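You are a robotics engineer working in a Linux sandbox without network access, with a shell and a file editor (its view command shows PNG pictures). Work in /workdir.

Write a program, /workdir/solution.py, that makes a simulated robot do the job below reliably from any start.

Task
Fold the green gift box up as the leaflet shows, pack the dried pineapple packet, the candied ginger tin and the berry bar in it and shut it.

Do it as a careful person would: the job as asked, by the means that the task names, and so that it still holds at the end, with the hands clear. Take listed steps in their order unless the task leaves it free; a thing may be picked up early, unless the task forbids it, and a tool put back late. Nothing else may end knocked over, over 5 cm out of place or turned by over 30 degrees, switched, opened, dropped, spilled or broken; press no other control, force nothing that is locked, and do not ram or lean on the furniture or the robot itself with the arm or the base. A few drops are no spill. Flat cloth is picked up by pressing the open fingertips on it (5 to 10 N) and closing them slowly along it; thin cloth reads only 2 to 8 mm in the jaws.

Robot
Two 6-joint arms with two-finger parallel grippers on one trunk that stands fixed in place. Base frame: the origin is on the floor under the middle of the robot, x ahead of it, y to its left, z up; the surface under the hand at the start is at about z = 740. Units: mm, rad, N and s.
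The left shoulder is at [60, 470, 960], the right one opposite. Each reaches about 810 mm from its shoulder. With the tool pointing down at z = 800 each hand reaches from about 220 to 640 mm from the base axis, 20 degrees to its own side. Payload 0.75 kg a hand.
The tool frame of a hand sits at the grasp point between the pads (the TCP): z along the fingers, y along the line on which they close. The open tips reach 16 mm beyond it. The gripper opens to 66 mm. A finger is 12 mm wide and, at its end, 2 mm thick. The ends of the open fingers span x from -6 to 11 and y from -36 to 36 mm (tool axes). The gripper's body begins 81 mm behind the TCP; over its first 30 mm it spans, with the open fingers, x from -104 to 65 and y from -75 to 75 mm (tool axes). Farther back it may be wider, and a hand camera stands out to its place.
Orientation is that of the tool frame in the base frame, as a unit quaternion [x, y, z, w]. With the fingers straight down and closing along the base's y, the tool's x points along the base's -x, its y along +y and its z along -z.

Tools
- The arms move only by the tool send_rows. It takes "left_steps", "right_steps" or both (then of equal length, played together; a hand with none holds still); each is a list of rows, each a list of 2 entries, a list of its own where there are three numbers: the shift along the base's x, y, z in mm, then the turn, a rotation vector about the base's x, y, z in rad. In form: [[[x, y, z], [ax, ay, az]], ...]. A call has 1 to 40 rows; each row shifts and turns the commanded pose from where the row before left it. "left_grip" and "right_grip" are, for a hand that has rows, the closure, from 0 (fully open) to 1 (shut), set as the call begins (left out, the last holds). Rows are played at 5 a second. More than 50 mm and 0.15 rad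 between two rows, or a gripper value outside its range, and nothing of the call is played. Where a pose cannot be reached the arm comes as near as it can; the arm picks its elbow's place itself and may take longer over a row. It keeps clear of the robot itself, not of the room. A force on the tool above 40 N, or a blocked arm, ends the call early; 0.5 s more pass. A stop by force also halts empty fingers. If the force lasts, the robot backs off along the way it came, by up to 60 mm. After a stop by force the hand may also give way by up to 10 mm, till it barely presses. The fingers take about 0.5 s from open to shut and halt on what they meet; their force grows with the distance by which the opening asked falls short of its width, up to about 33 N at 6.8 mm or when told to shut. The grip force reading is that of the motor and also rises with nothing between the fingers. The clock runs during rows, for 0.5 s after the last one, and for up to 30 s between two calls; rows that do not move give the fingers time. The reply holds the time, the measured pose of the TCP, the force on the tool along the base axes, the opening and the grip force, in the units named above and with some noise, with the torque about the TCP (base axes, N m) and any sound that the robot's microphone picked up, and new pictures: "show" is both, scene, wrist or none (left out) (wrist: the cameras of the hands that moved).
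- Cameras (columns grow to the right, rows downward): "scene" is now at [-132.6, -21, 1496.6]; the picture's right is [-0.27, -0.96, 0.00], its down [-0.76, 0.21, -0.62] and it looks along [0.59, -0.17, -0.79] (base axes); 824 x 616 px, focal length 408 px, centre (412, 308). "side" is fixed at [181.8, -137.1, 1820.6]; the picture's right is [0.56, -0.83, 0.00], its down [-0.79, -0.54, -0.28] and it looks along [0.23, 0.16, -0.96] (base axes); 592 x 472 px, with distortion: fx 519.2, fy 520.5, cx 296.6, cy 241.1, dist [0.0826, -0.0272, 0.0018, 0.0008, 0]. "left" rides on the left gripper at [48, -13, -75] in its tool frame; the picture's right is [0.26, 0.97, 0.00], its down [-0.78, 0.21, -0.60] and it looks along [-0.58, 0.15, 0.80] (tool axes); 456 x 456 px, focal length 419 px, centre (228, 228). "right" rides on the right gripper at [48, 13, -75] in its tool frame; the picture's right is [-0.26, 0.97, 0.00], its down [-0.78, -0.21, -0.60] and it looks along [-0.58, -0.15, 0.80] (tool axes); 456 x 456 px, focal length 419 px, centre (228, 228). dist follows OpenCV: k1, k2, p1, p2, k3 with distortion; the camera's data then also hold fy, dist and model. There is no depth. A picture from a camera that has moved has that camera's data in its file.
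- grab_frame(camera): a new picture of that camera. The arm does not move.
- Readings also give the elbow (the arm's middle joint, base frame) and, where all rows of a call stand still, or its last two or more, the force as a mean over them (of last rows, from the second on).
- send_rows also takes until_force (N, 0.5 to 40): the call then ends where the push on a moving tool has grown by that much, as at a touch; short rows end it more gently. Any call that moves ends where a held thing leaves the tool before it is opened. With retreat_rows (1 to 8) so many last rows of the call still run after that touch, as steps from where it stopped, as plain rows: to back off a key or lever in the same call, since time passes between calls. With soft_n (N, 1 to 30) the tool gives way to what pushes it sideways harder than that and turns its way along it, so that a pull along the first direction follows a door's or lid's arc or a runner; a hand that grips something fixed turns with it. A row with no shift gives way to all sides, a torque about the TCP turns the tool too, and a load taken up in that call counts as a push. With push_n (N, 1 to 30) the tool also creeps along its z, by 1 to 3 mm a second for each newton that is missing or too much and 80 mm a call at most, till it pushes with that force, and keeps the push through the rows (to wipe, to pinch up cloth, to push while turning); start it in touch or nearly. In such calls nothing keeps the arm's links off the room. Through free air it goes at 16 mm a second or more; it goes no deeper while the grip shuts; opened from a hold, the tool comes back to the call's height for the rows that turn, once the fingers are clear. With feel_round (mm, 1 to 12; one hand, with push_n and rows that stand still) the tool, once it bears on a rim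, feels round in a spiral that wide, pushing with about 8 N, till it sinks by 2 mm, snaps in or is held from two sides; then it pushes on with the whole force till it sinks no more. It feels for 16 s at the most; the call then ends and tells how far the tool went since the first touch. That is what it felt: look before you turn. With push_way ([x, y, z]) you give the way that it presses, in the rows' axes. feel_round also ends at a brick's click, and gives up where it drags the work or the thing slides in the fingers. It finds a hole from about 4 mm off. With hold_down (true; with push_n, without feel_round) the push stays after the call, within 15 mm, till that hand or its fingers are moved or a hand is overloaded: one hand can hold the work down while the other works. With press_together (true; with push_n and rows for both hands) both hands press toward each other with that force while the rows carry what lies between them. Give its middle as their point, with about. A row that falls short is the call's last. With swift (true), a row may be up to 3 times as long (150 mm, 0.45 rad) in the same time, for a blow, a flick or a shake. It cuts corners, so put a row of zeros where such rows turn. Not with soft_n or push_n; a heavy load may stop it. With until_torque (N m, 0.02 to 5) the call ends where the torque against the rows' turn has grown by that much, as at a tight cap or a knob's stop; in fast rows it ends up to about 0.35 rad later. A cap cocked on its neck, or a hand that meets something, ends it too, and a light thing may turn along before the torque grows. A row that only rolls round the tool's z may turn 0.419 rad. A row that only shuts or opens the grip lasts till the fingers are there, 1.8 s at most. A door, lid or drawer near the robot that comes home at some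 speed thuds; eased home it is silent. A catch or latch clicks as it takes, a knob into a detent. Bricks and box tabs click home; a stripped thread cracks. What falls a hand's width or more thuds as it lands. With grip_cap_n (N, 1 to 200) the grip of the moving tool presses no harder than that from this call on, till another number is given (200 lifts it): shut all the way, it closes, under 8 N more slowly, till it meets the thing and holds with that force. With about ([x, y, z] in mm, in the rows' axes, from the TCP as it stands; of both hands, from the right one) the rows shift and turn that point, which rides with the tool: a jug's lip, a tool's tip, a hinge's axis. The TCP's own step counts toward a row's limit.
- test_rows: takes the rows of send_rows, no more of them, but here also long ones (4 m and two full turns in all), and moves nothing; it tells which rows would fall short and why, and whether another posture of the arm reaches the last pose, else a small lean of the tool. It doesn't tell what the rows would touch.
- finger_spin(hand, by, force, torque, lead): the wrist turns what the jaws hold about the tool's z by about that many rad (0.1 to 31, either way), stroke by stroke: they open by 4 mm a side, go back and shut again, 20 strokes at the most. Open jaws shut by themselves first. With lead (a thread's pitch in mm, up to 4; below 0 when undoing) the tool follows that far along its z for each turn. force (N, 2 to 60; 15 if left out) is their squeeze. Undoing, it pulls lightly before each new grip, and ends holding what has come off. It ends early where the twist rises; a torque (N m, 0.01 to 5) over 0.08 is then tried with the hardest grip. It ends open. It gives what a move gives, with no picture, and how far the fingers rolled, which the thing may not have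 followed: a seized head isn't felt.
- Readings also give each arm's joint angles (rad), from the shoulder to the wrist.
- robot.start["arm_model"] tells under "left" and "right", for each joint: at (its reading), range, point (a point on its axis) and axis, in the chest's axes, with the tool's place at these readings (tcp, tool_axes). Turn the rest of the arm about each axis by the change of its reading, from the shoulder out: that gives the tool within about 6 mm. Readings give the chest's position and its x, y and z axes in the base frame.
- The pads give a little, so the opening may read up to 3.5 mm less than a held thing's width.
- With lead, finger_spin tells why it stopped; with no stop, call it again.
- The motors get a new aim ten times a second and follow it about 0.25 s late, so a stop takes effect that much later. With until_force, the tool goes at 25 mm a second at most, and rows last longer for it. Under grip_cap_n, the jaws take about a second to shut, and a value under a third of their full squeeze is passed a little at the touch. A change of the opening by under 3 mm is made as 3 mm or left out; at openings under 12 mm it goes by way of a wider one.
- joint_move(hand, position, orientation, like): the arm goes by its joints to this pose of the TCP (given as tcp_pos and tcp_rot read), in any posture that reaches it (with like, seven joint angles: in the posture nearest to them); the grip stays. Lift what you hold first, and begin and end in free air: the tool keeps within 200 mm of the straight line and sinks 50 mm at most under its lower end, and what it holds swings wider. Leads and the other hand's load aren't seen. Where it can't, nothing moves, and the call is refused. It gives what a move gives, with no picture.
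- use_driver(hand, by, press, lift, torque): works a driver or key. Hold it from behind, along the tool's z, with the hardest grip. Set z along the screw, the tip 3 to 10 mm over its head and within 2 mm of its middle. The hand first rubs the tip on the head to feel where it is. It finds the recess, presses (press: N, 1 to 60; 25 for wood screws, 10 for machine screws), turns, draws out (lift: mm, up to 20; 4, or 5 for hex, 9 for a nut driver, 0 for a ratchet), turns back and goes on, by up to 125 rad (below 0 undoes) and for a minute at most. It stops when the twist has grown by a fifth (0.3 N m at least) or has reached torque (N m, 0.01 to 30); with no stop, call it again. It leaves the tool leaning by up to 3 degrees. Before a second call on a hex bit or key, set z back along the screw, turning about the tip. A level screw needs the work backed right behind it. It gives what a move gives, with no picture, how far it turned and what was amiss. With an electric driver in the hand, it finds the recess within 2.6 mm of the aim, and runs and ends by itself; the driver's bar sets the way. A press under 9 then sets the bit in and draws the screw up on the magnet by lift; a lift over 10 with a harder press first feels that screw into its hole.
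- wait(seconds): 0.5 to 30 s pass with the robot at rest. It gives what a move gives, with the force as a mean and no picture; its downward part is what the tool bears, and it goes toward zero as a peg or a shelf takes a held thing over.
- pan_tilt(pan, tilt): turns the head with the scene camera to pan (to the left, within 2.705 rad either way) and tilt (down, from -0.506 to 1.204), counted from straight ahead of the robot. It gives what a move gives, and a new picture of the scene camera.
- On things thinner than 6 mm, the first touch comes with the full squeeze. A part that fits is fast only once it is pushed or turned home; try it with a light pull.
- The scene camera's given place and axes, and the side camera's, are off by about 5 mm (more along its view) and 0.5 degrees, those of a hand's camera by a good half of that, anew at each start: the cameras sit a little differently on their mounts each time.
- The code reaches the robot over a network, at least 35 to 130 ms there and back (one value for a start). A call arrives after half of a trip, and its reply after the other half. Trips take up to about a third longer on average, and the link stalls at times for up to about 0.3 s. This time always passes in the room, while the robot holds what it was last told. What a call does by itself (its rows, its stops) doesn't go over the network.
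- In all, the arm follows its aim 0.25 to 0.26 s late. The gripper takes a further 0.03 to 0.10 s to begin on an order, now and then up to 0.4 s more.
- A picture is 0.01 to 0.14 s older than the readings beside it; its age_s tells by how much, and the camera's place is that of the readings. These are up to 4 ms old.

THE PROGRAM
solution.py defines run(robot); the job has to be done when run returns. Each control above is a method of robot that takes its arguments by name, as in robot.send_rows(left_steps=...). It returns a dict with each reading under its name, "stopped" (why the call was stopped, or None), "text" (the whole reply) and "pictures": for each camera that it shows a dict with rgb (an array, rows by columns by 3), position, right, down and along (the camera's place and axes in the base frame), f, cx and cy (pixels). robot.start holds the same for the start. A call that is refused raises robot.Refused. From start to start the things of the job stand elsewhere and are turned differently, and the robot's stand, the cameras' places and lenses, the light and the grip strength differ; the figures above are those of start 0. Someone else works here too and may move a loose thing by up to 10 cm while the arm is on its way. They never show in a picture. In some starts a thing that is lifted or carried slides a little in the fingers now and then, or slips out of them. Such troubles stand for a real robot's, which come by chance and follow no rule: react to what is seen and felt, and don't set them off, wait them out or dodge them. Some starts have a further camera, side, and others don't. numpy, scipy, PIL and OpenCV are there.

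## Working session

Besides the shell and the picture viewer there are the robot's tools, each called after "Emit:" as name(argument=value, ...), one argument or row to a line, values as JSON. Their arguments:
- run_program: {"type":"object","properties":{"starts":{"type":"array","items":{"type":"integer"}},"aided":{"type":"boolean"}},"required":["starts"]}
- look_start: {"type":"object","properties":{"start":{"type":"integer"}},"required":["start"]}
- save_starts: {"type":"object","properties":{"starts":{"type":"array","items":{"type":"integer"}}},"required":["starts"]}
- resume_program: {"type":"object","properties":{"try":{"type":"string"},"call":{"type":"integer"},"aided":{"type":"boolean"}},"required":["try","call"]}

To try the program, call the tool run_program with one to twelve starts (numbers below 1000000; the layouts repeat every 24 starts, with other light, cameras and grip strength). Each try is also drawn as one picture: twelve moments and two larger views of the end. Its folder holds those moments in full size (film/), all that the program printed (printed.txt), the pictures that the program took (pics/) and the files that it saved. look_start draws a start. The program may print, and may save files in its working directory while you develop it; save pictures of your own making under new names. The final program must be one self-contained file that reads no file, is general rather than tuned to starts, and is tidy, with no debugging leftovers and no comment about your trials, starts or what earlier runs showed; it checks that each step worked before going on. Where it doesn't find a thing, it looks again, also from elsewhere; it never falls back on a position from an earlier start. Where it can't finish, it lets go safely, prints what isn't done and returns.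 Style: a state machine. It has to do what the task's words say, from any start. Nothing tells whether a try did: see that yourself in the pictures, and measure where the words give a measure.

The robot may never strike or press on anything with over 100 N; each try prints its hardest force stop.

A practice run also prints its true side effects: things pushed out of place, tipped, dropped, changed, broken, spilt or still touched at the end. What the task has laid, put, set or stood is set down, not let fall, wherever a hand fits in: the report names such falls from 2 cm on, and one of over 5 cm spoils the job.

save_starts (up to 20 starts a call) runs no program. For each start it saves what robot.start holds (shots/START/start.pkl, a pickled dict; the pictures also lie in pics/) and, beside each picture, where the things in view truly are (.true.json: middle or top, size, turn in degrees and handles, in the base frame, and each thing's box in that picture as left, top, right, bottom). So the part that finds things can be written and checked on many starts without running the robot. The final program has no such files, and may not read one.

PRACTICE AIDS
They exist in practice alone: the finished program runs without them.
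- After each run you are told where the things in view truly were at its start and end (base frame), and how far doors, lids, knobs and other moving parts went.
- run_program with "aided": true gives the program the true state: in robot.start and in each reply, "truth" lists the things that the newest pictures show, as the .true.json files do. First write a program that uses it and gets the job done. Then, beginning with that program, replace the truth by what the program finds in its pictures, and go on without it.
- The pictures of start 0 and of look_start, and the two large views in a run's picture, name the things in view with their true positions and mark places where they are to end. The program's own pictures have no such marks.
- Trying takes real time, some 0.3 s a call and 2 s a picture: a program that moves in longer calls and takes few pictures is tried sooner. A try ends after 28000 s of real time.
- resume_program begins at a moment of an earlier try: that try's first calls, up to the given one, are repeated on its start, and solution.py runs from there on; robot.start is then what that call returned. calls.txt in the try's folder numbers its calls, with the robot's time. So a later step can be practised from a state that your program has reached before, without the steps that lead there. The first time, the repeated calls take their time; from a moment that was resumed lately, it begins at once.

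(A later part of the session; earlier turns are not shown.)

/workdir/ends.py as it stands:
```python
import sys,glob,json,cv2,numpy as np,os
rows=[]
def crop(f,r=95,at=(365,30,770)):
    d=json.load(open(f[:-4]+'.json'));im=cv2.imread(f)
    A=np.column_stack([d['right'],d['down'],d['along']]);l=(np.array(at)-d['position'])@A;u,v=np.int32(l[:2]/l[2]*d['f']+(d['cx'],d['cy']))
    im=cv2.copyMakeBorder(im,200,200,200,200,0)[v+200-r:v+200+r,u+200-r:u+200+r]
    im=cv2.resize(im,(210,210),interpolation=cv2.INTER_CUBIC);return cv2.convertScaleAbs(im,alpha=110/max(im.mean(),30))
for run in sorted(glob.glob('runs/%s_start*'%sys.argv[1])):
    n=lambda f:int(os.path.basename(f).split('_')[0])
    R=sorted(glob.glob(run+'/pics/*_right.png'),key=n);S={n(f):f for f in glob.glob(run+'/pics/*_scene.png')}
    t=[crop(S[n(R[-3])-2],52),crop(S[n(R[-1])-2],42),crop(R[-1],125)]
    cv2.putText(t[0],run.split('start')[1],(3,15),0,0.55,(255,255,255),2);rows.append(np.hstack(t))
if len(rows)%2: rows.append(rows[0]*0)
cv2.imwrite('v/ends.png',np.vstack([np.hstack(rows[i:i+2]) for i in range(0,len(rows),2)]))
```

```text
truly, parts that move: green gift box back wall turns from 90 (shut) to 0 (open) degrees: -0 at the start, -3.3 to 146.1 on the way, 91.4 at the end; green gift box left back ear turns from 90 (shut) to 0 (open) degrees: 0 at the start, -19.9 to 152.4 on the way, 89.4 at the end; green gift box left outer wall turns from 90 (shut) to 0 (open) degrees: -0 at the start, -1.9 to 90.1 on the way, 89.5 at the end; green gift box lid turns from 90 (shut) to 0 (open) degrees: -0 at the start, -82.8 to 90.9 on the way, 90.9 at the end; green gift box left lid wing turns from 90 (shut) to 0 (open) degrees: 0 at the start, -1.7 to 147.4 on the way, 88.8 at the end; green gift box left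 wall top turns from 90 (shut) to 0 (open) degrees: -0 at the start, -0.5 to 100.6 on the way, 91.3 at the end; green gift box front wall turns from 90 (shut) to 0 (open) degrees: 0 at the start, -0.3 to 151.3 on the way, 89.1 at the end; green gift box right back ear turns from 90 (shut) to 0 (open) degrees: 0 at the start, -19.9 to 152.2 on the way, 89.5 at the end
Done: the box is folded, packed and shut

start 6015: the program ran to its end; ended at 1744 s after 705 calls; force stops 0; side effects: none; picture: runs/106_start6015/film.png
truly, at the start (base frame, mm): green gift box middle [383.0, -133.0, 741.0], turned -56.0 degrees; dried pineapple packet middle [418.0, 172.0, 753.0], turned -156.0 degrees; green gift box inside top [386.0, -131.0, 742.0], turned -56.0 degrees; candied ginger tin middle [321.0, 162.0, 753.0], turned -87.0 degrees; berry bar middle [572.0, 108.0, 750.0], turned -29.0 degrees; green gift box front wall middle [320.0, -175.0, 741.0], turned to 0.0 degrees (shut 90.0, open 0.0); filler cap middle [330.0, 290.0, 749.0], turned -90.0 degrees; green gift box left front ear middle [263.0, -87.0, 741.0], turned to -0.0 degrees (shut 90.0, open 0.0); green gift box left outer wall middle [322.0, -41.0, 741.0], turned to -0.0 degrees (shut 90.0, open 0.0); green gift box left wall top middle [306.0, -18.0, 741.0], turned to -0.0 degrees (shut 90.0, open 0.0); chard marker middle [415.0, 325.0, 775.0], turned -90.0 degrees; green gift box back wall middle [446.0, -91.0, 741.0], turned to -0.0 degrees (shut 90.0, open 0.0); green gift box left inner wall middle [292.0, 4.0, 741.0], turned to -0.0 degrees (shut 90.0, open 0.0); green gift box left back ear middle [387.0, -4.0, 741.0], turned to 0.0 degrees (shut 90.0, open 0.0);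 green gift box right front ear middle [379.0, -262.0, 741.0], turned to -0.0 degrees (shut 90.0, open 0.0); green gift box right outer wall middle [444.0, -226.0, 741.0], turned to -0.0 degrees (shut 90.0, open 0.0)
truly, at the end (base frame, mm): green gift box middle [357.0, 31.0, 741.0], turned -89.0 degrees; dried pineapple packet middle [359.0, 26.0, 755.0], turned 92.0 degrees; green gift box inside top [361.0, 31.0, 742.0], turned -89.0 degrees; candied ginger tin middle [359.0, -18.0, 755.0], turned 64.0 degrees; berry bar middle [360.0, 73.0, 752.0], turned 91.0 degrees; filler cap middle [330.0, 290.0, 749.0], turned -90.0 degrees; chard marker middle [415.0, 325.0, 775.0], turned -90.0 degrees; level float middle [325.0, 365.0, 781.0], turned -90.0 degrees; green gift box left wall top middle [356.0, 115.0, 791.0], turned to 92.1 degrees (shut 90.0, open 0.0); kale marker middle [465.0, 325.0, 775.0], turned -90.0 degrees; green gift box left front ear middle [327.0, 114.0, 765.0], turned to 89.4 degrees (shut 90.0, open 0.0); green gift box left outer wall middle [356.0, 117.0, 766.0], turned to 89.5 degrees (shut 90.0, open 0.0); green gift box left lid wing middle [355.0, 109.0, 771.0], turned to 88.8 degrees (shut 90.0, open 0.0); green gift box left inner wall middle [356.0, 112.0, 767.0], turned to 87.1 degrees (shut 90.0, open 0.0); green gift box left back ear middle [385.0, 115.0, 764.0], turned to 89.5 degrees (shut 90.0, open 0.0); basil marker middle [515.0, 325.0, 775.0], turned -90.0 degrees
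truly, parts that move: green gift box front wall turns from 90 (shut) to 0 (open) degrees: 0 at the start, 0 to 150.2 on the way, 89.1 at the end; green gift box left front ear turns from 90 (shut) to 0 (open) degrees: -0 at the start, -21.1 to 151.4 on the way, 89.4 at the end; green gift box left outer wall turns from 90 (shut) to 0 (open) degrees: -0 at the start, -1.6 to 90.5 on the way, 89.5 at the end; green gift box left wall top turns from 90 (shut) to 0 (open) degrees: -0 at the start, -0.7 to 103.5 on the way, 92.1 at the end; green gift box back wall turns from 90 (shut) to 0 (open) degrees: -0 at the start, -3.5 to 142.3 on the way, 91.3 at the end; green gift box left inner wall turns from 90 (shut) to 0 (open) degrees: -0 at the start, -0 to 107.2 on the way, 87.1 at the end; green gift box left back ear turns from 90 (shut) to 0 (open) degrees: 0 at the start, -9.5 to 152.9 on the way, 89.5 at the end; green gift box right front ear turns from 90 (shut) to 0 (open) degrees: -0 at the start, -21.1 to 152.1 on the way, 89.4 at the end
Done: the box is folded, packed and shut

start 6016: the program ran to its end; ended at 2013 s after 782 calls; force stops 0; side effects: none; picture: runs/106_start6016/film.png
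truly, at the start (base frame, mm): green gift box middle [403.0, -293.0, 741.0], turned -156.0 degrees; dried pineapple packet middle [581.0, -33.0, 753.0], turned 158.0 degrees; green gift box inside top [405.0, -297.0, 742.0], turned -156.0 degrees; candied ginger tin middle [366.0, -77.0, 753.0], turned 151.0 degrees; berry bar middle [503.0, 96.0, 750.0], turned 172.0 degrees; green gift box right outer wall middle [302.0, -339.0, 741.0], turned to -0.0 degrees (shut 90.0, open 0.0); green gift box right wall top middle [277.0, -350.0, 741.0], turned to -0.0 degrees (shut 90.0, open 0.0); green gift box right inner wall middle [253.0, -361.0, 741.0], turned to -0.0 degrees (shut 90.0, open 0.0); green gift box right front ear middle [277.0, -269.0, 741.0], turned to -0.0 degrees (shut 90.0, open 0.0); green gift box right back ear middle [337.0, -404.0, 741.0], turned to 0.0 degrees (shut 90.0, open 0.0); green gift box front wall middle [372.0, -224.0, 741.0], turned to 0.0 degrees (shut 90.0, open 0.0); green gift box back wall middle [434.0, -363.0, 741.0], turned to -0.0 degrees (shut 90.0, open 0.0); green gift box right lid wing middle [378.0, -472.0, 741.0], turned to 0.0 degrees (shut 90.0, open 0.0); green gift box lid middle [465.0, -431.0, 741.0], turned to -0.0 degrees (shut 90.0, open 0.0); green gift box left outer wall middle [504.0, -248.0, 741.0], turned to -0.0 degrees (shut 90.0, open 0.0); green gift box left front ear middle [469.0, -182.0, 741.0], turned to -0.0 degrees (shut 90.0, open 0.0)
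truly, at the end (base frame, mm): green gift box middle [363.0, 33.0, 741.0], turned -89.0 degrees; dried pineapple packet middle [362.0, 31.0, 755.0], turned 90.0 degrees; candied ginger tin middle [365.0, -10.0, 755.0], turned 28.0 degrees; berry bar middle [362.0, 79.0, 752.0], turned 91.0 degrees; level float middle [325.0, 265.0, 781.0], turned -90.0 degrees; chard marker middle [415.0, 225.0, 775.0], turned -90.0 degrees; filler cap middle [330.0, 190.0, 749.0], turned -90.0 degrees; green gift box left wall top middle [361.0, 117.0, 791.0], turned to 93.3 degrees (shut 90.0, open 0.0); kale marker middle [465.0, 225.0, 775.0], turned -90.0 degrees; green gift box left front ear middle [331.0, 116.0, 765.0], turned to 89.4 degrees (shut 90.0, open 0.0); green gift box left outer wall middle [361.0, 119.0, 766.0], turned to 89.5 degrees (shut 90.0, open 0.0); green gift box left lid wing middle [360.0, 111.0, 771.0], turned to 88.8 degrees (shut 90.0, open 0.0); green gift box left inner wall middle [361.0, 114.0, 766.0], turned to 85.9 degrees (shut 90.0, open 0.0); green gift box left back ear middle [389.0, 118.0, 764.0], turned to 89.5 degrees (shut 90.0, open 0.0); basil marker middle [515.0, 225.0, 775.0], turned -90.0 degrees; green gift box right wall top middle [365.0, -50.0, 791.0], turned to 96.2 degrees (shut 90.0, open 0.0)
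truly, parts that move: green gift box right outer wall turns from 90 (shut) to 0 (open) degrees: -0 at the start, -1 to 90.5 on the way, 89.5 at the end; green gift box right wall top turns from 90 (shut) to 0 (open) degrees: -0 at the start, -0.4 to 103.4 on the way, 96.2 at the end; green gift box right inner wall turns from 90 (shut) to 0 (open) degrees: -0 at the start, -0.1 to 105.8 on the way, 83 at the end; green gift box right front ear turns from 90 (shut) to 0 (open) degrees: -0 at the start, -14.3 to 151.8 on the way, 89.4 at the end; green gift box right back ear turns from 90 (shut) to 0 (open) degrees: 0 at the start, -7.3 to 151.6 on the way, 89.5 at the end; green gift box front wall turns from 90 (shut) to 0 (open) degrees: 0 at the start, 0 to 147.9 on the way, 89.1 at the end; green gift box back wall turns from 90 (shut) to 0 (open) degrees: -0 at the start, -3.2 to 141.2 on the way, 91.4 at the end; green gift box right lid wing turns from 90 (shut) to 0 (open) degrees: 0 at the start, 0 to 147.7 on the way, 88.8 at the end
Trouble while trying to bring the flat box to the work place: a move fell short: stopped in row 11 (left hand): the held thing left the tool; the commanded pose is now the measured one
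Done: the box is folded, packed and shut

start 6017: the program ran to its end; ended at 1675 s after 699 calls; force stops 0; side effects: none; picture: runs/106_start6017/film.png
truly, at the start (base frame, mm): green gift box middle [384.0, -244.0, 741.0], turned -60.0 degrees; dried pineapple packet middle [369.0, 37.0, 753.0], turned 116.0 degrees; green gift box inside top [388.0, -242.0, 742.0], turned -60.0 degrees; candied ginger tin middle [597.0, 70.0, 753.0], turned 172.0 degrees; berry bar middle [399.0, 133.0, 750.0], turned -82.0 degrees; filler cap middle [330.0, 190.0, 749.0], turned -90.0 degrees; chard marker middle [415.0, 225.0, 775.0], turned -90.0 degrees; kale marker middle [465.0, 225.0, 775.0], turned -90.0 degrees; lamp post middle [581.0, 198.0, 835.0], turned -90.0 degrees; level float middle [325.0, 265.0, 781.0], turned -90.0 degrees; basil marker middle [515.0, 225.0, 775.0], turned -90.0 degrees; green gift box front wall middle [319.0, -283.0, 741.0], turned to 0.0 degrees (shut 90.0, open 0.0); green gift box left inner wall middle [301.0, -102.0, 741.0], turned to -0.0 degrees (shut 90.0, open 0.0); green gift box left front ear middle [267.0, -191.0, 741.0], turned to -0.0 degrees (shut 90.0, open 0.0); lamp post middle [581.0, 252.0, 835.0], turned -90.0 degrees; green gift box left back ear middle [395.0, -116.0, 741.0], turned to 0.0 degrees (shut 90.0, open 0.0)
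truly, at the end (base frame, mm): green gift box middle [368.0, 28.0, 741.0], turned -90.0 degrees; dried pineapple packet middle [368.0, 27.0, 755.0], turned 90.0 degrees; green gift box inside top [372.0, 28.0, 742.0], turned -90.0 degrees; candied ginger tin middle [367.0, -15.0, 755.0], turned -67.0 degrees; berry bar middle [367.0, 71.0, 752.0], turned 89.0 degrees; level float middle [325.0, 265.0, 781.0], turned -90.0 degrees; chard marker middle [415.0, 225.0, 775.0], turned -90.0 degrees; filler cap middle [330.0, 190.0, 749.0], turned -90.0 degrees; green gift box left wall top middle [369.0, 111.0, 791.0], turned to 94.2 degrees (shut 90.0, open 0.0); kale marker middle [465.0, 225.0, 775.0], turned -90.0 degrees; green gift box left front ear middle [339.0, 111.0, 765.0], turned to 89.4 degrees (shut 90.0, open 0.0); green gift box left outer wall middle [369.0, 114.0, 766.0], turned to 89.5 degrees (shut 90.0, open 0.0); green gift box left lid wing middle [368.0, 106.0, 771.0], turned to 88.8 degrees (shut 90.0, open 0.0); green gift box left inner wall middle [369.0, 109.0, 766.0], turned to 84.9 degrees (shut 90.0, open 0.0); green gift box left back ear middle [397.0, 111.0, 764.0], turned to 89.4 degrees (shut 90.0, open 0.0); basil marker middle [515.0, 225.0, 775.0], turned -90.0 degrees
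truly, parts that move: green gift box front wall turns from 90 (shut) to 0 (open) degrees: 0 at the start, 0 to 151.3 on the way, 89.3 at the end; green gift box left inner wall turns from 90 (shut) to 0 (open) degrees: -0 at the start, -0 to 106.8 on the way, 84.9 at the end; green gift box left front ear turns from 90 (shut) to 0 (open) degrees: -0 at the start, -23.9 to 152 on the way, 89.4 at the end; green gift box left back ear turns from 90 (shut) to 0 (open) degrees: 0 at the start, -8.1 to 151.9 on the way, 89.4 at the end; green gift box right front ear turns from 90 (shut) to 0 (open) degrees: -0 at the start, -23.9 to 151.5 on the way, 89.4 at the end; green gift box right outer wall turns from 90 (shut) to 0 (open) degrees: -0 at the start, -1.5 to 90.5 on the way, 89.5 at the end; green gift box left outer wall turns from 90 (shut) to 0 (open) degrees: -0 at the start, -1.8 to 89.9 on the way, 89.5 at the end; green gift box right wall top turns from 90 (shut) to 0 (open) degrees: -0 at the start, -0.6 to 103.3 on the way, 94.5 at the end
Done: the box is folded, packed and shut

start 6018: the program ran to its end; ended at 1922 s after 760 calls; force stops 0; side effects: none; picture: runs/106_start6018/film.png
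truly, at the start (base frame, mm): green gift box middle [463.0, -220.0, 741.0], turned 156.0 degrees; dried pineapple packet middle [432.0, -48.0, 753.0], turned 87.0 degrees; green gift box inside top [461.0, -223.0, 742.0], turned 156.0 degrees; candied ginger tin middle [415.0, 159.0, 753.0], turned -85.0 degrees; berry bar middle [603.0, 177.0, 750.0], turned 98.0 degrees; green gift box back wall middle [432.0, -289.0, 741.0], turned to -0.0 degrees (shut 90.0, open 0.0); green gift box left back ear middle [529.0, -330.0, 741.0], turned to 0.0 degrees (shut 90.0, open 0.0); green gift box lid middle [402.0, -358.0, 741.0], turned to -0.0 degrees (shut 90.0, open 0.0); green gift box left lid wing middle [489.0, -398.0, 741.0], turned to 0.0 degrees (shut 90.0, open 0.0); green gift box left outer wall middle [564.0, -264.0, 741.0], turned to -0.0 degrees (shut 90.0, open 0.0); green gift box left wall top middle [589.0, -275.0, 741.0], turned to -0.0 degrees (shut 90.0, open 0.0); green gift box right back ear middle [336.0, -245.0, 741.0], turned to 0.0 degrees (shut 90.0, open 0.0); green gift box front wall middle [493.0, -150.0, 741.0], turned to 0.0 degrees (shut 90.0, open 0.0); green gift box right lid wing middle [314.0, -321.0, 741.0], turned to 0.0 degrees (shut 90.0, open 0.0); green gift box left inner wall middle [614.0, -286.0, 741.0], turned to -0.0 degrees (shut 90.0, open 0.0); green gift box tuck flap middle [373.0, -423.0, 741.0], turned to -0.0 degrees (shut 90.0, open 0.0)
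truly, at the end (base frame, mm): green gift box middle [369.0, 32.0, 741.0], turned -90.0 degrees; dried pineapple packet middle [370.0, 28.0, 755.0], turned 88.0 degrees; candied ginger tin middle [367.0, -15.0, 755.0], turned -39.0 degrees; berry bar middle [371.0, 77.0, 752.0], turned 89.0 degrees; level float middle [375.0, 315.0, 781.0], turned -90.0 degrees; green gift box left wall top middle [369.0, 116.0, 791.0], turned to 90.0 degrees (shut 90.0, open 0.0); filler cap middle [380.0, 240.0, 749.0], turned -90.0 degrees; chard marker middle [465.0, 275.0, 775.0], turned -90.0 degrees; green gift box left front ear middle [340.0, 116.0, 765.0], turned to 89.4 degrees (shut 90.0, open 0.0); green gift box left outer wall middle [369.0, 118.0, 766.0], turned to 89.5 degrees (shut 90.0, open 0.0); green gift box left lid wing middle [368.0, 110.0, 771.0], turned to 88.8 degrees (shut 90.0, open 0.0); green gift box left inner wall middle [369.0, 113.0, 767.0], turned to 89.2 degrees (shut 90.0, open 0.0); green gift box left back ear middle [398.0, 116.0, 764.0], turned to 89.4 degrees (shut 90.0, open 0.0); kale marker middle [515.0, 275.0, 775.0], turned -90.0 degrees; green gift box lid middle [369.0, 32.0, 789.0], turned to 91.2 degrees (shut 90.0, open 0.0); green gift box front wall middle [317.0, 32.0, 766.0], turned to 89.3 degrees (shut 90.0, open 0.0)
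truly, parts that move: green gift box back wall turns from 90 (shut) to 0 (open) degrees: -0 at the start, -3.4 to 143.6 on the way, 91.1 at the end; green gift box left back ear turns from 90 (shut) to 0 (open) degrees: 0 at the start, -12.2 to 151.9 on the way, 89.4 at the end; green gift box lid turns from 90 (shut) to 0 (open) degrees: -0 at the start, -83.3 to 91.2 on the way, 91.2 at the end; green gift box left lid wing turns from 90 (shut) to 0 (open) degrees: 0 at the start, 0 to 148.8 on the way, 88.8 at the end; green gift box left outer wall turns from 90 (shut) to 0 (open) degrees: -0 at the start, -0.9 to 90.5 on the way, 89.5 at the end; green gift box left wall top turns from 90 (shut) to 0 (open) degrees: -0 at the start, -0.8 to 103.2 on the way, 90 at the end; green gift box right back ear turns from 90 (shut) to 0 (open) degrees: 0 at the start, -12.2 to 151.6 on the way, 89.5 at the end; green gift box front wall turns from 90 (shut) to 0 (open) degrees: 0 at the start, -0.1 to 150.5 on the way, 89.3 at the end
Trouble while trying to pack the goods: the berry bar is not where it was
Done: the box is folded, packed and shut

start 6019: the program ran to its end; ended at 1629 s after 666 calls; force stops 0; side effects: none; picture: runs/106_start6019/film.png
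truly, at the start (base frame, mm): green gift box middle [348.0, -102.0, 741.0], turned -65.0 degrees; dried pineapple packet middle [547.0, 117.0, 753.0], turned 40.0 degrees; green gift box inside top [352.0, -100.0, 742.0], turned -65.0 degrees; candied ginger tin middle [386.0, 311.0, 753.0], turned -148.0 degrees; berry bar middle [488.0, 211.0, 750.0], turned 47.0 degrees; lamp post middle [531.0, 398.0, 835.0], turned -90.0 degrees; green gift box left lid wing middle [446.0, 50.0, 741.0], turned to 0.0 degrees (shut 90.0, open 0.0); green gift box left inner wall middle [279.0, 48.0, 741.0], turned to -0.0 degrees (shut 90.0, open 0.0); green gift box left back ear middle [371.0, 25.0, 741.0], turned to 0.0 degrees (shut 90.0, open 0.0); green gift box left front ear middle [236.0, -38.0, 741.0], turned to -0.0 degrees (shut 90.0, open 0.0); green gift box front wall middle [280.0, -134.0, 741.0], turned to 0.0 degrees (shut 90.0, open 0.0); chard marker middle [365.0, 425.0, 775.0], turned -90.0 degrees; green gift box left wall top middle [290.0, 24.0, 741.0], turned to -0.0 degrees (shut 90.0, open 0.0); green gift box left outer wall middle [301.0, -1.0, 741.0], turned to -0.0 degrees (shut 90.0, open 0.0); kale marker middle [415.0, 425.0, 775.0], turned -90.0 degrees; filler cap middle [280.0, 390.0, 749.0], turned -90.0 degrees
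truly, at the end (base frame, mm): green gift box middle [361.0, 36.0, 741.0], turned -91.0 degrees; dried pineapple packet middle [358.0, 32.0, 755.0], turned 89.0 degrees; green gift box inside top [365.0, 36.0, 742.0], turned -91.0 degrees; candied ginger tin middle [359.0, -10.0, 755.0], turned 109.0 degrees; berry bar middle [362.0, 81.0, 752.0], turned 89.0 degrees; green gift box left wall top middle [362.0, 120.0, 791.0], turned to 94.0 degrees (shut 90.0, open 0.0); green gift box left front ear middle [332.0, 120.0, 765.0], turned to 89.4 degrees (shut 90.0, open 0.0); filler cap middle [280.0, 390.0, 749.0], turned -90.0 degrees; green gift box left outer wall middle [362.0, 122.0, 766.0], turned to 89.5 degrees (shut 90.0, open 0.0); green gift box left lid wing middle [361.0, 114.0, 771.0], turned to 88.8 degrees (shut 90.0, open 0.0); chard marker middle [365.0, 425.0, 775.0], turned -90.0 degrees; vent cap middle [420.0, -375.0, 750.0], turned -90.0 degrees; green gift box left inner wall middle [362.0, 117.0, 766.0], turned to 85.2 degrees (shut 90.0, open 0.0); green gift box left back ear middle [390.0, 120.0, 764.0], turned to 89.4 degrees (shut 90.0, open 0.0); kale marker middle [415.0, 425.0, 775.0], turned -90.0 degrees; lamp post middle [531.0, 398.0, 835.0], turned -90.0 degrees
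truly, parts that move: green gift box left lid wing turns from 90 (shut) to 0 (open) degrees: 0 at the start, -1.4 to 148.1 on the way, 88.8 at the end; green gift box left inner wall turns from 90 (shut) to 0 (open) degrees: -0 at the start, -0 to 94.9 on the way, 85.2 at the end; green gift box left back ear turns from 90 (shut) to 0 (open) degrees: 0 at the start, -13.5 to 152.2 on the way, 89.4 at the end; green gift box left front ear turns from 90 (shut) to 0 (open) degrees: -0 at the start, -19.8 to 151.6 on the way, 89.4 at the end; green gift box front wall turns from 90 (shut) to 0 (open) degrees: 0 at the start, 0 to 149.8 on the way, 89.3 at the end; green gift box left wall top turns from 90 (shut) to 0 (open) degrees: -0 at the start, -0.8 to 103.2 on the way, 94 at the end; green gift box left outer wall turns from 90 (shut) to 0 (open) degrees: -0 at the start, -2.2 to 90.5 on the way, 89.5 at the end; green gift box right front ear turns from 90 (shut) to 0 (open) degrees: -0 at the start, -19.8 to 151.9 on the way, 89.4 at the end
Trouble while trying to pack the goods: the ginger tin is not where it was
Done: the box is folded, packed and shut

start 6020: the program ran to its end; ended at 1627 s after 673 calls; force stops 0; side effects: none; picture: runs/106_start6020/film.png
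truly, at the start (base frame, mm): green gift box middle [336.0, -126.0, 741.0], turned -93.0 degrees; dried pineapple packet middle [341.0, 231.0, 753.0], turned -126.0 degrees; green gift box inside top [340.0, -126.0, 742.0], turned -93.0 degrees; candied ginger tin middle [494.0, 229.0, 753.0], turned 179.0 degrees; berry bar middle [639.0, 116.0, 750.0], turned 141.0 degrees; green gift box back wall middle [412.0, -130.0, 741.0], turned to -0.0 degrees (shut 90.0, open 0.0); green gift box lid middle [487.0, -134.0, 741.0], turned to -0.0 degrees (shut 90.0, open 0.0); green gift box left back ear middle [416.0, -25.0, 741.0], turned to 0.0 degrees (shut 90.0, open 0.0); green gift box right back ear middle [405.0, -235.0, 741.0], turned to 0.0 degrees (shut 90.0, open 0.0); green gift box left outer wall middle [342.0, -15.0, 741.0], turned to -0.0 degrees (shut 90.0, open 0.0); green gift box right outer wall middle [330.0, -237.0, 741.0], turned to -0.0 degrees (shut 90.0, open 0.0); green gift box left lid wing middle [494.0, -39.0, 741.0], turned to 0.0 degrees (shut 90.0, open 0.0); green gift box right lid wing middle [483.0, -230.0, 741.0], turned to 0.0 degrees (shut 90.0, open 0.0); green gift box front wall middle [261.0, -122.0, 741.0], turned to -0.0 degrees (shut 90.0, open 0.0); green gift box left wall top middle [344.0, 12.0, 741.0], turned to -0.0 degrees (shut 90.0, open 0.0); green gift box right wall top middle [329.0, -264.0, 741.0], turned to 0.0 degrees (shut 90.0, open 0.0)
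truly, at the end (base frame, mm): green gift box middle [368.0, 38.0, 741.0], turned -92.0 degrees; dried pineapple packet middle [370.0, 31.0, 755.0], turned -93.0 degrees; green gift box inside top [372.0, 38.0, 742.0], turned -92.0 degrees; candied ginger tin middle [368.0, -11.0, 755.0], turned 81.0 degrees; berry bar middle [368.0, 78.0, 752.0], turned -91.0 degrees; filler cap middle [330.0, 340.0, 749.0], turned -90.0 degrees; green gift box left wall top middle [372.0, 122.0, 791.0], turned to 89.9 degrees (shut 90.0, open 0.0); chard marker middle [415.0, 375.0, 775.0], turned -90.0 degrees; green gift box left front ear middle [342.0, 123.0, 765.0], turned to 89.4 degrees (shut 90.0, open 0.0); green gift box left outer wall middle [372.0, 124.0, 766.0], turned to 89.5 degrees (shut 90.0, open 0.0); green gift box left lid wing middle [371.0, 116.0, 771.0], turned to 88.8 degrees (shut 90.0, open 0.0); level float middle [325.0, 415.0, 781.0], turned -90.0 degrees; green gift box left inner wall middle [372.0, 119.0, 767.0], turned to 89.3 degrees (shut 90.0, open 0.0); green gift box left back ear middle [400.0, 121.0, 764.0], turned to 89.4 degrees (shut 90.0, open 0.0); kale marker middle [465.0, 375.0, 775.0], turned -90.0 degrees; vent cap middle [470.0, -425.0, 750.0], turned -90.0 degrees
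truly, parts that move: green gift box back wall turns from 90 (shut) to 0 (open) degrees: -0 at the start, -3.3 to 144.1 on the way, 90.9 at the end; green gift box lid turns from 90 (shut) to 0 (open) degrees: -0 at the start, -84.2 to 91.5 on the way, 91.5 at the end; green gift box left back ear turns from 90 (shut) to 0 (open) degrees: 0 at the start, -13.1 to 151.5 on the way, 89.4 at the end; green gift box right back ear turns from 90 (shut) to 0 (open) degrees: 0 at the start, -13.1 to 152.5 on the way, 89.4 at the end; green gift box left outer wall turns from 90 (shut) to 0 (open) degrees: -0 at the start, -1.5 to 90.5 on the way, 89.5 at the end; green gift box right outer wall turns from 90 (shut) to 0 (open) degrees: -0 at the start, -0.9 to 90.5 on the way, 89.5 at the end; green gift box left lid wing turns from 90 (shut) to 0 (open) degrees: 0 at the start, -0.9 to 147.1 on the way, 88.8 at the end; green gift box right lid wing turns from 90 (shut) to 0 (open) degrees: 0 at the start, 0 to 149.1 on the way, 88.7 at the end
Trouble while trying to pack the goods: the berry bar is not where it was
Done: the box is folded, packed and shut

start 6021: the program ran to its end; ended at 1664 s after 686 calls; force stops 0; side effects: none; picture: runs/106_start6021/film.png
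truly, at the start (base frame, mm): green gift box middle [399.0, 27.0, 741.0], turned -124.0 degrees; dried pineapple packet middle [285.0, 315.0, 753.0], turned 16.0 degrees; green gift box inside top [403.0, 25.0, 742.0], turned -124.0 degrees; candied ginger tin middle [396.0, 267.0, 753.0], turned -160.0 degrees; berry bar middle [530.0, 200.0, 751.0], turned 179.0 degrees; lamp post middle [531.0, 398.0, 835.0], turned -90.0 degrees; green gift box right outer wall middle [338.0, -65.0, 741.0], turned to -0.0 degrees (shut 90.0, open 0.0); chard marker middle [365.0, 425.0, 775.0], turned -90.0 degrees; green gift box right front ear middle [279.0, -19.0, 741.0], turned to -0.0 degrees (shut 90.0, open 0.0); kale marker middle [415.0, 425.0, 775.0], turned -90.0 degrees; green gift box front wall middle [336.0, 69.0, 741.0], turned to -0.0 degrees (shut 90.0, open 0.0); green gift box right wall top middle [323.0, -88.0, 741.0], turned to -0.0 degrees (shut 90.0, open 0.0); green gift box right back ear middle [403.0, -102.0, 741.0], turned to 0.0 degrees (shut 90.0, open 0.0); green gift box back wall middle [463.0, -15.0, 741.0], turned to -0.0 degrees (shut 90.0, open 0.0); green gift box right inner wall middle [308.0, -110.0, 741.0], turned to -0.0 degrees (shut 90.0, open 0.0); basil marker middle [465.0, 425.0, 775.0], turned -90.0 degrees
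truly, at the end (base frame, mm): green gift box middle [356.0, 29.0, 741.0], turned -87.0 degrees; dried pineapple packet middle [359.0, 23.0, 755.0], turned 92.0 degrees; green gift box inside top [360.0, 29.0, 742.0], turned -87.0 degrees; candied ginger tin middle [360.0, -18.0, 755.0], turned 113.0 degrees; berry bar middle [357.0, 69.0, 752.0], turned -86.0 degrees; green gift box left wall top middle [352.0, 112.0, 791.0], turned to 91.4 degrees (shut 90.0, open 0.0); chard marker middle [365.0, 425.0, 775.0], turned -90.0 degrees; filler cap middle [280.0, 390.0, 749.0], turned -90.0 degrees; vent cap middle [420.0, -375.0, 750.0], turned -90.0 degrees; kale marker middle [415.0, 425.0, 775.0], turned -90.0 degrees; green gift box left outer wall middle [351.0, 115.0, 766.0], turned to 89.5 degrees (shut 90.0, open 0.0); green gift box left front ear middle [322.0, 111.0, 765.0], turned to 89.4 degrees (shut 90.0, open 0.0); green gift box left lid wing middle [351.0, 106.0, 771.0], turned to 88.8 degrees (shut 90.0, open 0.0); green gift box left inner wall middle [352.0, 109.0, 767.0], turned to 87.8 degrees (shut 90.0, open 0.0); green gift box left back ear middle [380.0, 114.0, 764.0], turned to 89.5 degrees (shut 90.0, open 0.0); lamp post middle [531.0, 398.0, 835.0], turned -90.0 degrees
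truly, parts that move: green gift box right outer wall turns from 90 (shut) to 0 (open) degrees: -0 at the start, -1.1 to 90.5 on the way, 89.5 at the end; green gift box right front ear turns from 90 (shut) to 0 (open) degrees: -0 at the start, -23.2 to 153.9 on the way, 89.4 at the end; green gift box front wall turns from 90 (shut) to 0 (open) degrees: -0 at the start, -0 to 151.1 on the way, 89 at the end; green gift box right wall top turns from 90 (shut) to 0 (open) degrees: -0 at the start, -0.6 to 100.6 on the way, 96.1 at the end; green gift box right back ear turns from 90 (shut) to 0 (open) degrees: 0 at the start, -22.7 to 150.3 on the way, 89.5 at the end; green gift box back wall turns from 90 (shut) to 0 (open) degrees: -0 at the start, -3.4 to 147.1 on the way, 91.4 at the end; green gift box right inner wall turns from 90 (shut) to 0 (open) degrees: -0 at the start, -0 to 99.9 on the way, 83 at the end; green gift box left outer wall turns from 90 (shut) to 0 (open) degrees: -0 at the start, -1.5 to 90.5 on the way, 89.5 at the end
Done: the box is folded, packed and shut

start 6022: the program ran to its end; ended at 1877 s after 744 calls; force stops 0; side effects: none; picture: runs/106_start6022/film.png
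truly, at the start (base frame, mm): green gift box middle [460.0, -218.0, 741.0], turned -178.0 degrees; dried pineapple packet middle [384.0, -49.0, 753.0], turned -11.0 degrees; green gift box inside top [461.0, -222.0, 742.0], turned -178.0 degrees; candied ginger tin middle [518.0, 110.0, 753.0], turned -97.0 degrees; berry bar middle [612.0, 120.0, 750.0], turned -179.0 degrees; filler cap middle [380.0, 190.0, 749.0], turned -90.0 degrees; chard marker middle [465.0, 225.0, 775.0], turned -90.0 degrees; level float middle [375.0, 265.0, 781.0], turned -90.0 degrees; kale marker middle [515.0, 225.0, 775.0], turned -90.0 degrees; green gift box right front ear middle [353.0, -148.0, 741.0], turned to -0.0 degrees (shut 90.0, open 0.0); green gift box right wall top middle [322.0, -223.0, 741.0], turned to -0.0 degrees (shut 90.0, open 0.0); green gift box right inner wall middle [296.0, -224.0, 741.0], turned to -0.0 degrees (shut 90.0, open 0.0); green gift box right outer wall middle [350.0, -222.0, 741.0], turned to -0.0 degrees (shut 90.0, open 0.0); basil marker middle [565.0, 225.0, 775.0], turned -90.0 degrees; lamp post middle [631.0, 198.0, 835.0], turned -90.0 degrees; green gift box right back ear middle [358.0, -296.0, 741.0], turned to 0.0 degrees (shut 90.0, open 0.0)
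truly, at the end (base frame, mm): green gift box middle [363.0, 25.0, 741.0], turned -90.0 degrees; dried pineapple packet middle [361.0, 19.0, 755.0], turned 91.0 degrees; green gift box inside top [367.0, 25.0, 742.0], turned -90.0 degrees; candied ginger tin middle [365.0, -21.0, 755.0], turned 173.0 degrees; berry bar middle [362.0, 67.0, 752.0], turned 91.0 degrees; level float middle [375.0, 265.0, 781.0], turned -90.0 degrees; green gift box left wall top middle [362.0, 109.0, 791.0], turned to 92.1 degrees (shut 90.0, open 0.0); filler cap middle [380.0, 190.0, 749.0], turned -90.0 degrees; chard marker middle [465.0, 225.0, 775.0], turned -90.0 degrees; green gift box left front ear middle [333.0, 109.0, 765.0], turned to 89.4 degrees (shut 90.0, open 0.0); green gift box left outer wall middle [362.0, 111.0, 766.0], turned to 89.5 degrees (shut 90.0, open 0.0); green gift box left lid wing middle [362.0, 103.0, 771.0], turned to 88.8 degrees (shut 90.0, open 0.0); green gift box left inner wall middle [362.0, 106.0, 767.0], turned to 87.1 degrees (shut 90.0, open 0.0); green gift box left back ear middle [391.0, 109.0, 764.0], turned to 89.4 degrees (shut 90.0, open 0.0); kale marker middle [515.0, 225.0, 775.0], turned -90.0 degrees; green gift box right wall top middle [363.0, -58.0, 791.0], turned to 96.4 degrees (shut 90.0, open 0.0)
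truly, parts that move: green gift box right front ear turns from 90 (shut) to 0 (open) degrees: -0 at the start, -23.9 to 152.4 on the way, 89.4 at the end; green gift box right wall top turns from 90 (shut) to 0 (open) degrees: -0 at the start, -0.6 to 100.7 on the way, 96.4 at the end; green gift box right inner wall turns from 90 (shut) to 0 (open) degrees: -0 at the start, -0 to 95 on the way, 82.7 at the end; green gift box right outer wall turns from 90 (shut) to 0 (open) degrees: -0 at the start, -0.8 to 90.5 on the way, 89.5 at the end; green gift box right back ear turns from 90 (shut) to 0 (open) degrees: 0 at the start, -17.9 to 150.8 on the way, 89.5 at the end; green gift box right lid wing turns from 90 (shut) to 0 (open) degrees: 0 at the start, 0 to 148.2 on the way, 88.8 at the end; green gift box back wall turns from 90 (shut) to 0 (open) degrees: -0 at the start, -3.3 to 145.5 on the way, 90.9 at the end; green gift box front wall turns from 90 (shut) to 0 (open) degrees: 0 at the start, -0.1 to 151.3 on the way, 89.3 at the end
Trouble while trying to pack the goods: a move fell short: stopped in row 6 (left hand): the held thing left the tool; the commanded pose is now the measured one
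Done: the box is folded, packed and shut

start 6023: the program ran to its end; ended at 1829 s after 749 calls; force stops 1, the hardest at 40 N; side effects: none; picture: runs/106_start6023/film.png
truly, at the start (base frame, mm): green gift box middle [491.0, -249.0, 741.0], turned -110.0 degrees; dried pineapple packet middle [401.0, 39.0, 753.0], turned -80.0 degrees; green gift box inside top [495.0, -250.0, 742.0], turned -110.0 degrees; candied ginger tin middle [615.0, 87.0, 753.0], turned -91.0 degrees; berry bar middle [494.0, 113.0, 750.0], turned -130.0 degrees; green gift box right front ear middle [385.0, -323.0, 741.0], turned to -0.0 degrees (shut 90.0, open 0.0); green gift box right outer wall middle [453.0, -353.0, 741.0], turned to -0.0 degrees (shut 90.0, open 0.0); green gift box right wall top middle [444.0, -379.0, 741.0], turned to -0.0 degrees (shut 90.0, open 0.0); green gift box front wall middle [420.0, -223.0, 741.0], turned to 0.0 degrees (shut 90.0, open 0.0); green gift box right inner wall middle [435.0, -404.0, 741.0], turned to -0.0 degrees (shut 90.0, open 0.0); green gift box right back ear middle [525.0, -373.0, 741.0], turned to 0.0 degrees (shut 90.0, open 0.0); green gift box back wall middle [562.0, -274.0, 741.0], turned to -0.0 degrees (shut 90.0, open 0.0); green gift box left front ear middle [456.0, -124.0, 741.0], turned to -0.0 degrees (shut 90.0, open 0.0); green gift box left outer wall middle [528.0, -144.0, 741.0], turned to -0.0 degrees (shut 90.0, open 0.0); green gift box right lid wing middle [602.0, -390.0, 741.0], turned to 0.0 degrees (shut 90.0, open 0.0); green gift box lid middle [633.0, -300.0, 741.0], turned to -0.0 degrees (shut 90.0, open 0.0)
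truly, at the end (base frame, mm): green gift box middle [371.0, 31.0, 741.0], turned -91.0 degrees; dried pineapple packet middle [372.0, 24.0, 755.0], turned 88.0 degrees; candied ginger tin middle [369.0, -16.0, 755.0], turned -135.0 degrees; berry bar middle [371.0, 70.0, 752.0], turned -89.0 degrees; level float middle [375.0, 265.0, 781.0], turned -90.0 degrees; green gift box left wall top middle [373.0, 115.0, 791.0], turned to 91.7 degrees (shut 90.0, open 0.0); filler cap middle [379.0, 196.0, 749.0], turned -91.0 degrees; chard marker middle [465.0, 225.0, 775.0], turned -90.0 degrees; green gift box left front ear middle [344.0, 115.0, 765.0], turned to 89.4 degrees (shut 90.0, open 0.0); green gift box left outer wall middle [373.0, 117.0, 766.0], turned to 89.5 degrees (shut 90.0, open 0.0); green gift box left lid wing middle [372.0, 109.0, 771.0], turned to 88.8 degrees (shut 90.0, open 0.0); green gift box left inner wall middle [373.0, 112.0, 767.0], turned to 87.5 degrees (shut 90.0, open 0.0); green gift box left back ear middle [401.0, 114.0, 764.0], turned to 89.5 degrees (shut 90.0, open 0.0); kale marker middle [515.0, 225.0, 775.0], turned -90.0 degrees; green gift box right wall top middle [369.0, -53.0, 791.0], turned to 95.5 degrees (shut 90.0, open 0.0); green gift box lid middle [371.0, 31.0, 789.0], turned to 91.0 degrees (shut 90.0, open 0.0)
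truly, parts that move: green gift box right front ear turns from 90 (shut) to 0 (open) degrees: -0 at the start, -23.8 to 150.5 on the way, 89.4 at the end; green gift box right outer wall turns from 90 (shut) to 0 (open) degrees: -0 at the start, -1.7 to 90.5 on the way, 89.5 at the end; green gift box right wall top turns from 90 (shut) to 0 (open) degrees: -0 at the start, -0.5 to 102.8 on the way, 95.5 at the end; green gift box front wall turns from 90 (shut) to 0 (open) degrees: 0 at the start, 0 to 151.2 on the way, 89.2 at the end; green gift box right inner wall turns from 90 (shut) to 0 (open) degrees: -0 at the start, -0 to 108.8 on the way, 84 at the end; green gift box right back ear turns from 90 (shut) to 0 (open) degrees: 0 at the start, -2.6 to 152.9 on the way, 89.5 at the end; green gift box back wall turns from 90 (shut) to 0 (open) degrees: -0 at the start, -3.2 to 138.7 on the way, 91.3 at the end; green gift box left front ear turns from 90 (shut) to 0 (open) degrees: -0 at the start, -23.8 to 151.7 on the way, 89.4 at the end
Trouble while trying to fold the side walls over the ears: a move fell short: stopped in row 7 (left hand): the force on the tool passed its limit at 40 N (the readings are from after the stop); the commanded pose is now the measured one
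Done: the box is folded, packed and shut
```

```bash
cd /workdir && python3 ends.py 106 && ls runs/106_start6023 && grep -n -i -B6 -A6 "force" runs/106_start6023/calls.txt | head -80; cat runs/106_start6023/printed.txt; cmp solution.py /tmp/solution_106.py && wc solution.py
```

```text
calls.txt
film
film.png
pics
printed.txt
solution.py
Trouble while trying to fold the side walls over the ears: a move fell short: stopped in row 7 (left hand): the force on the tool passed its limit at 40 N (the readings are from after the stop); the commanded pose is now the measured one
Done: the box is folded, packed and shut
  2674  17005 137310 solution.py
```

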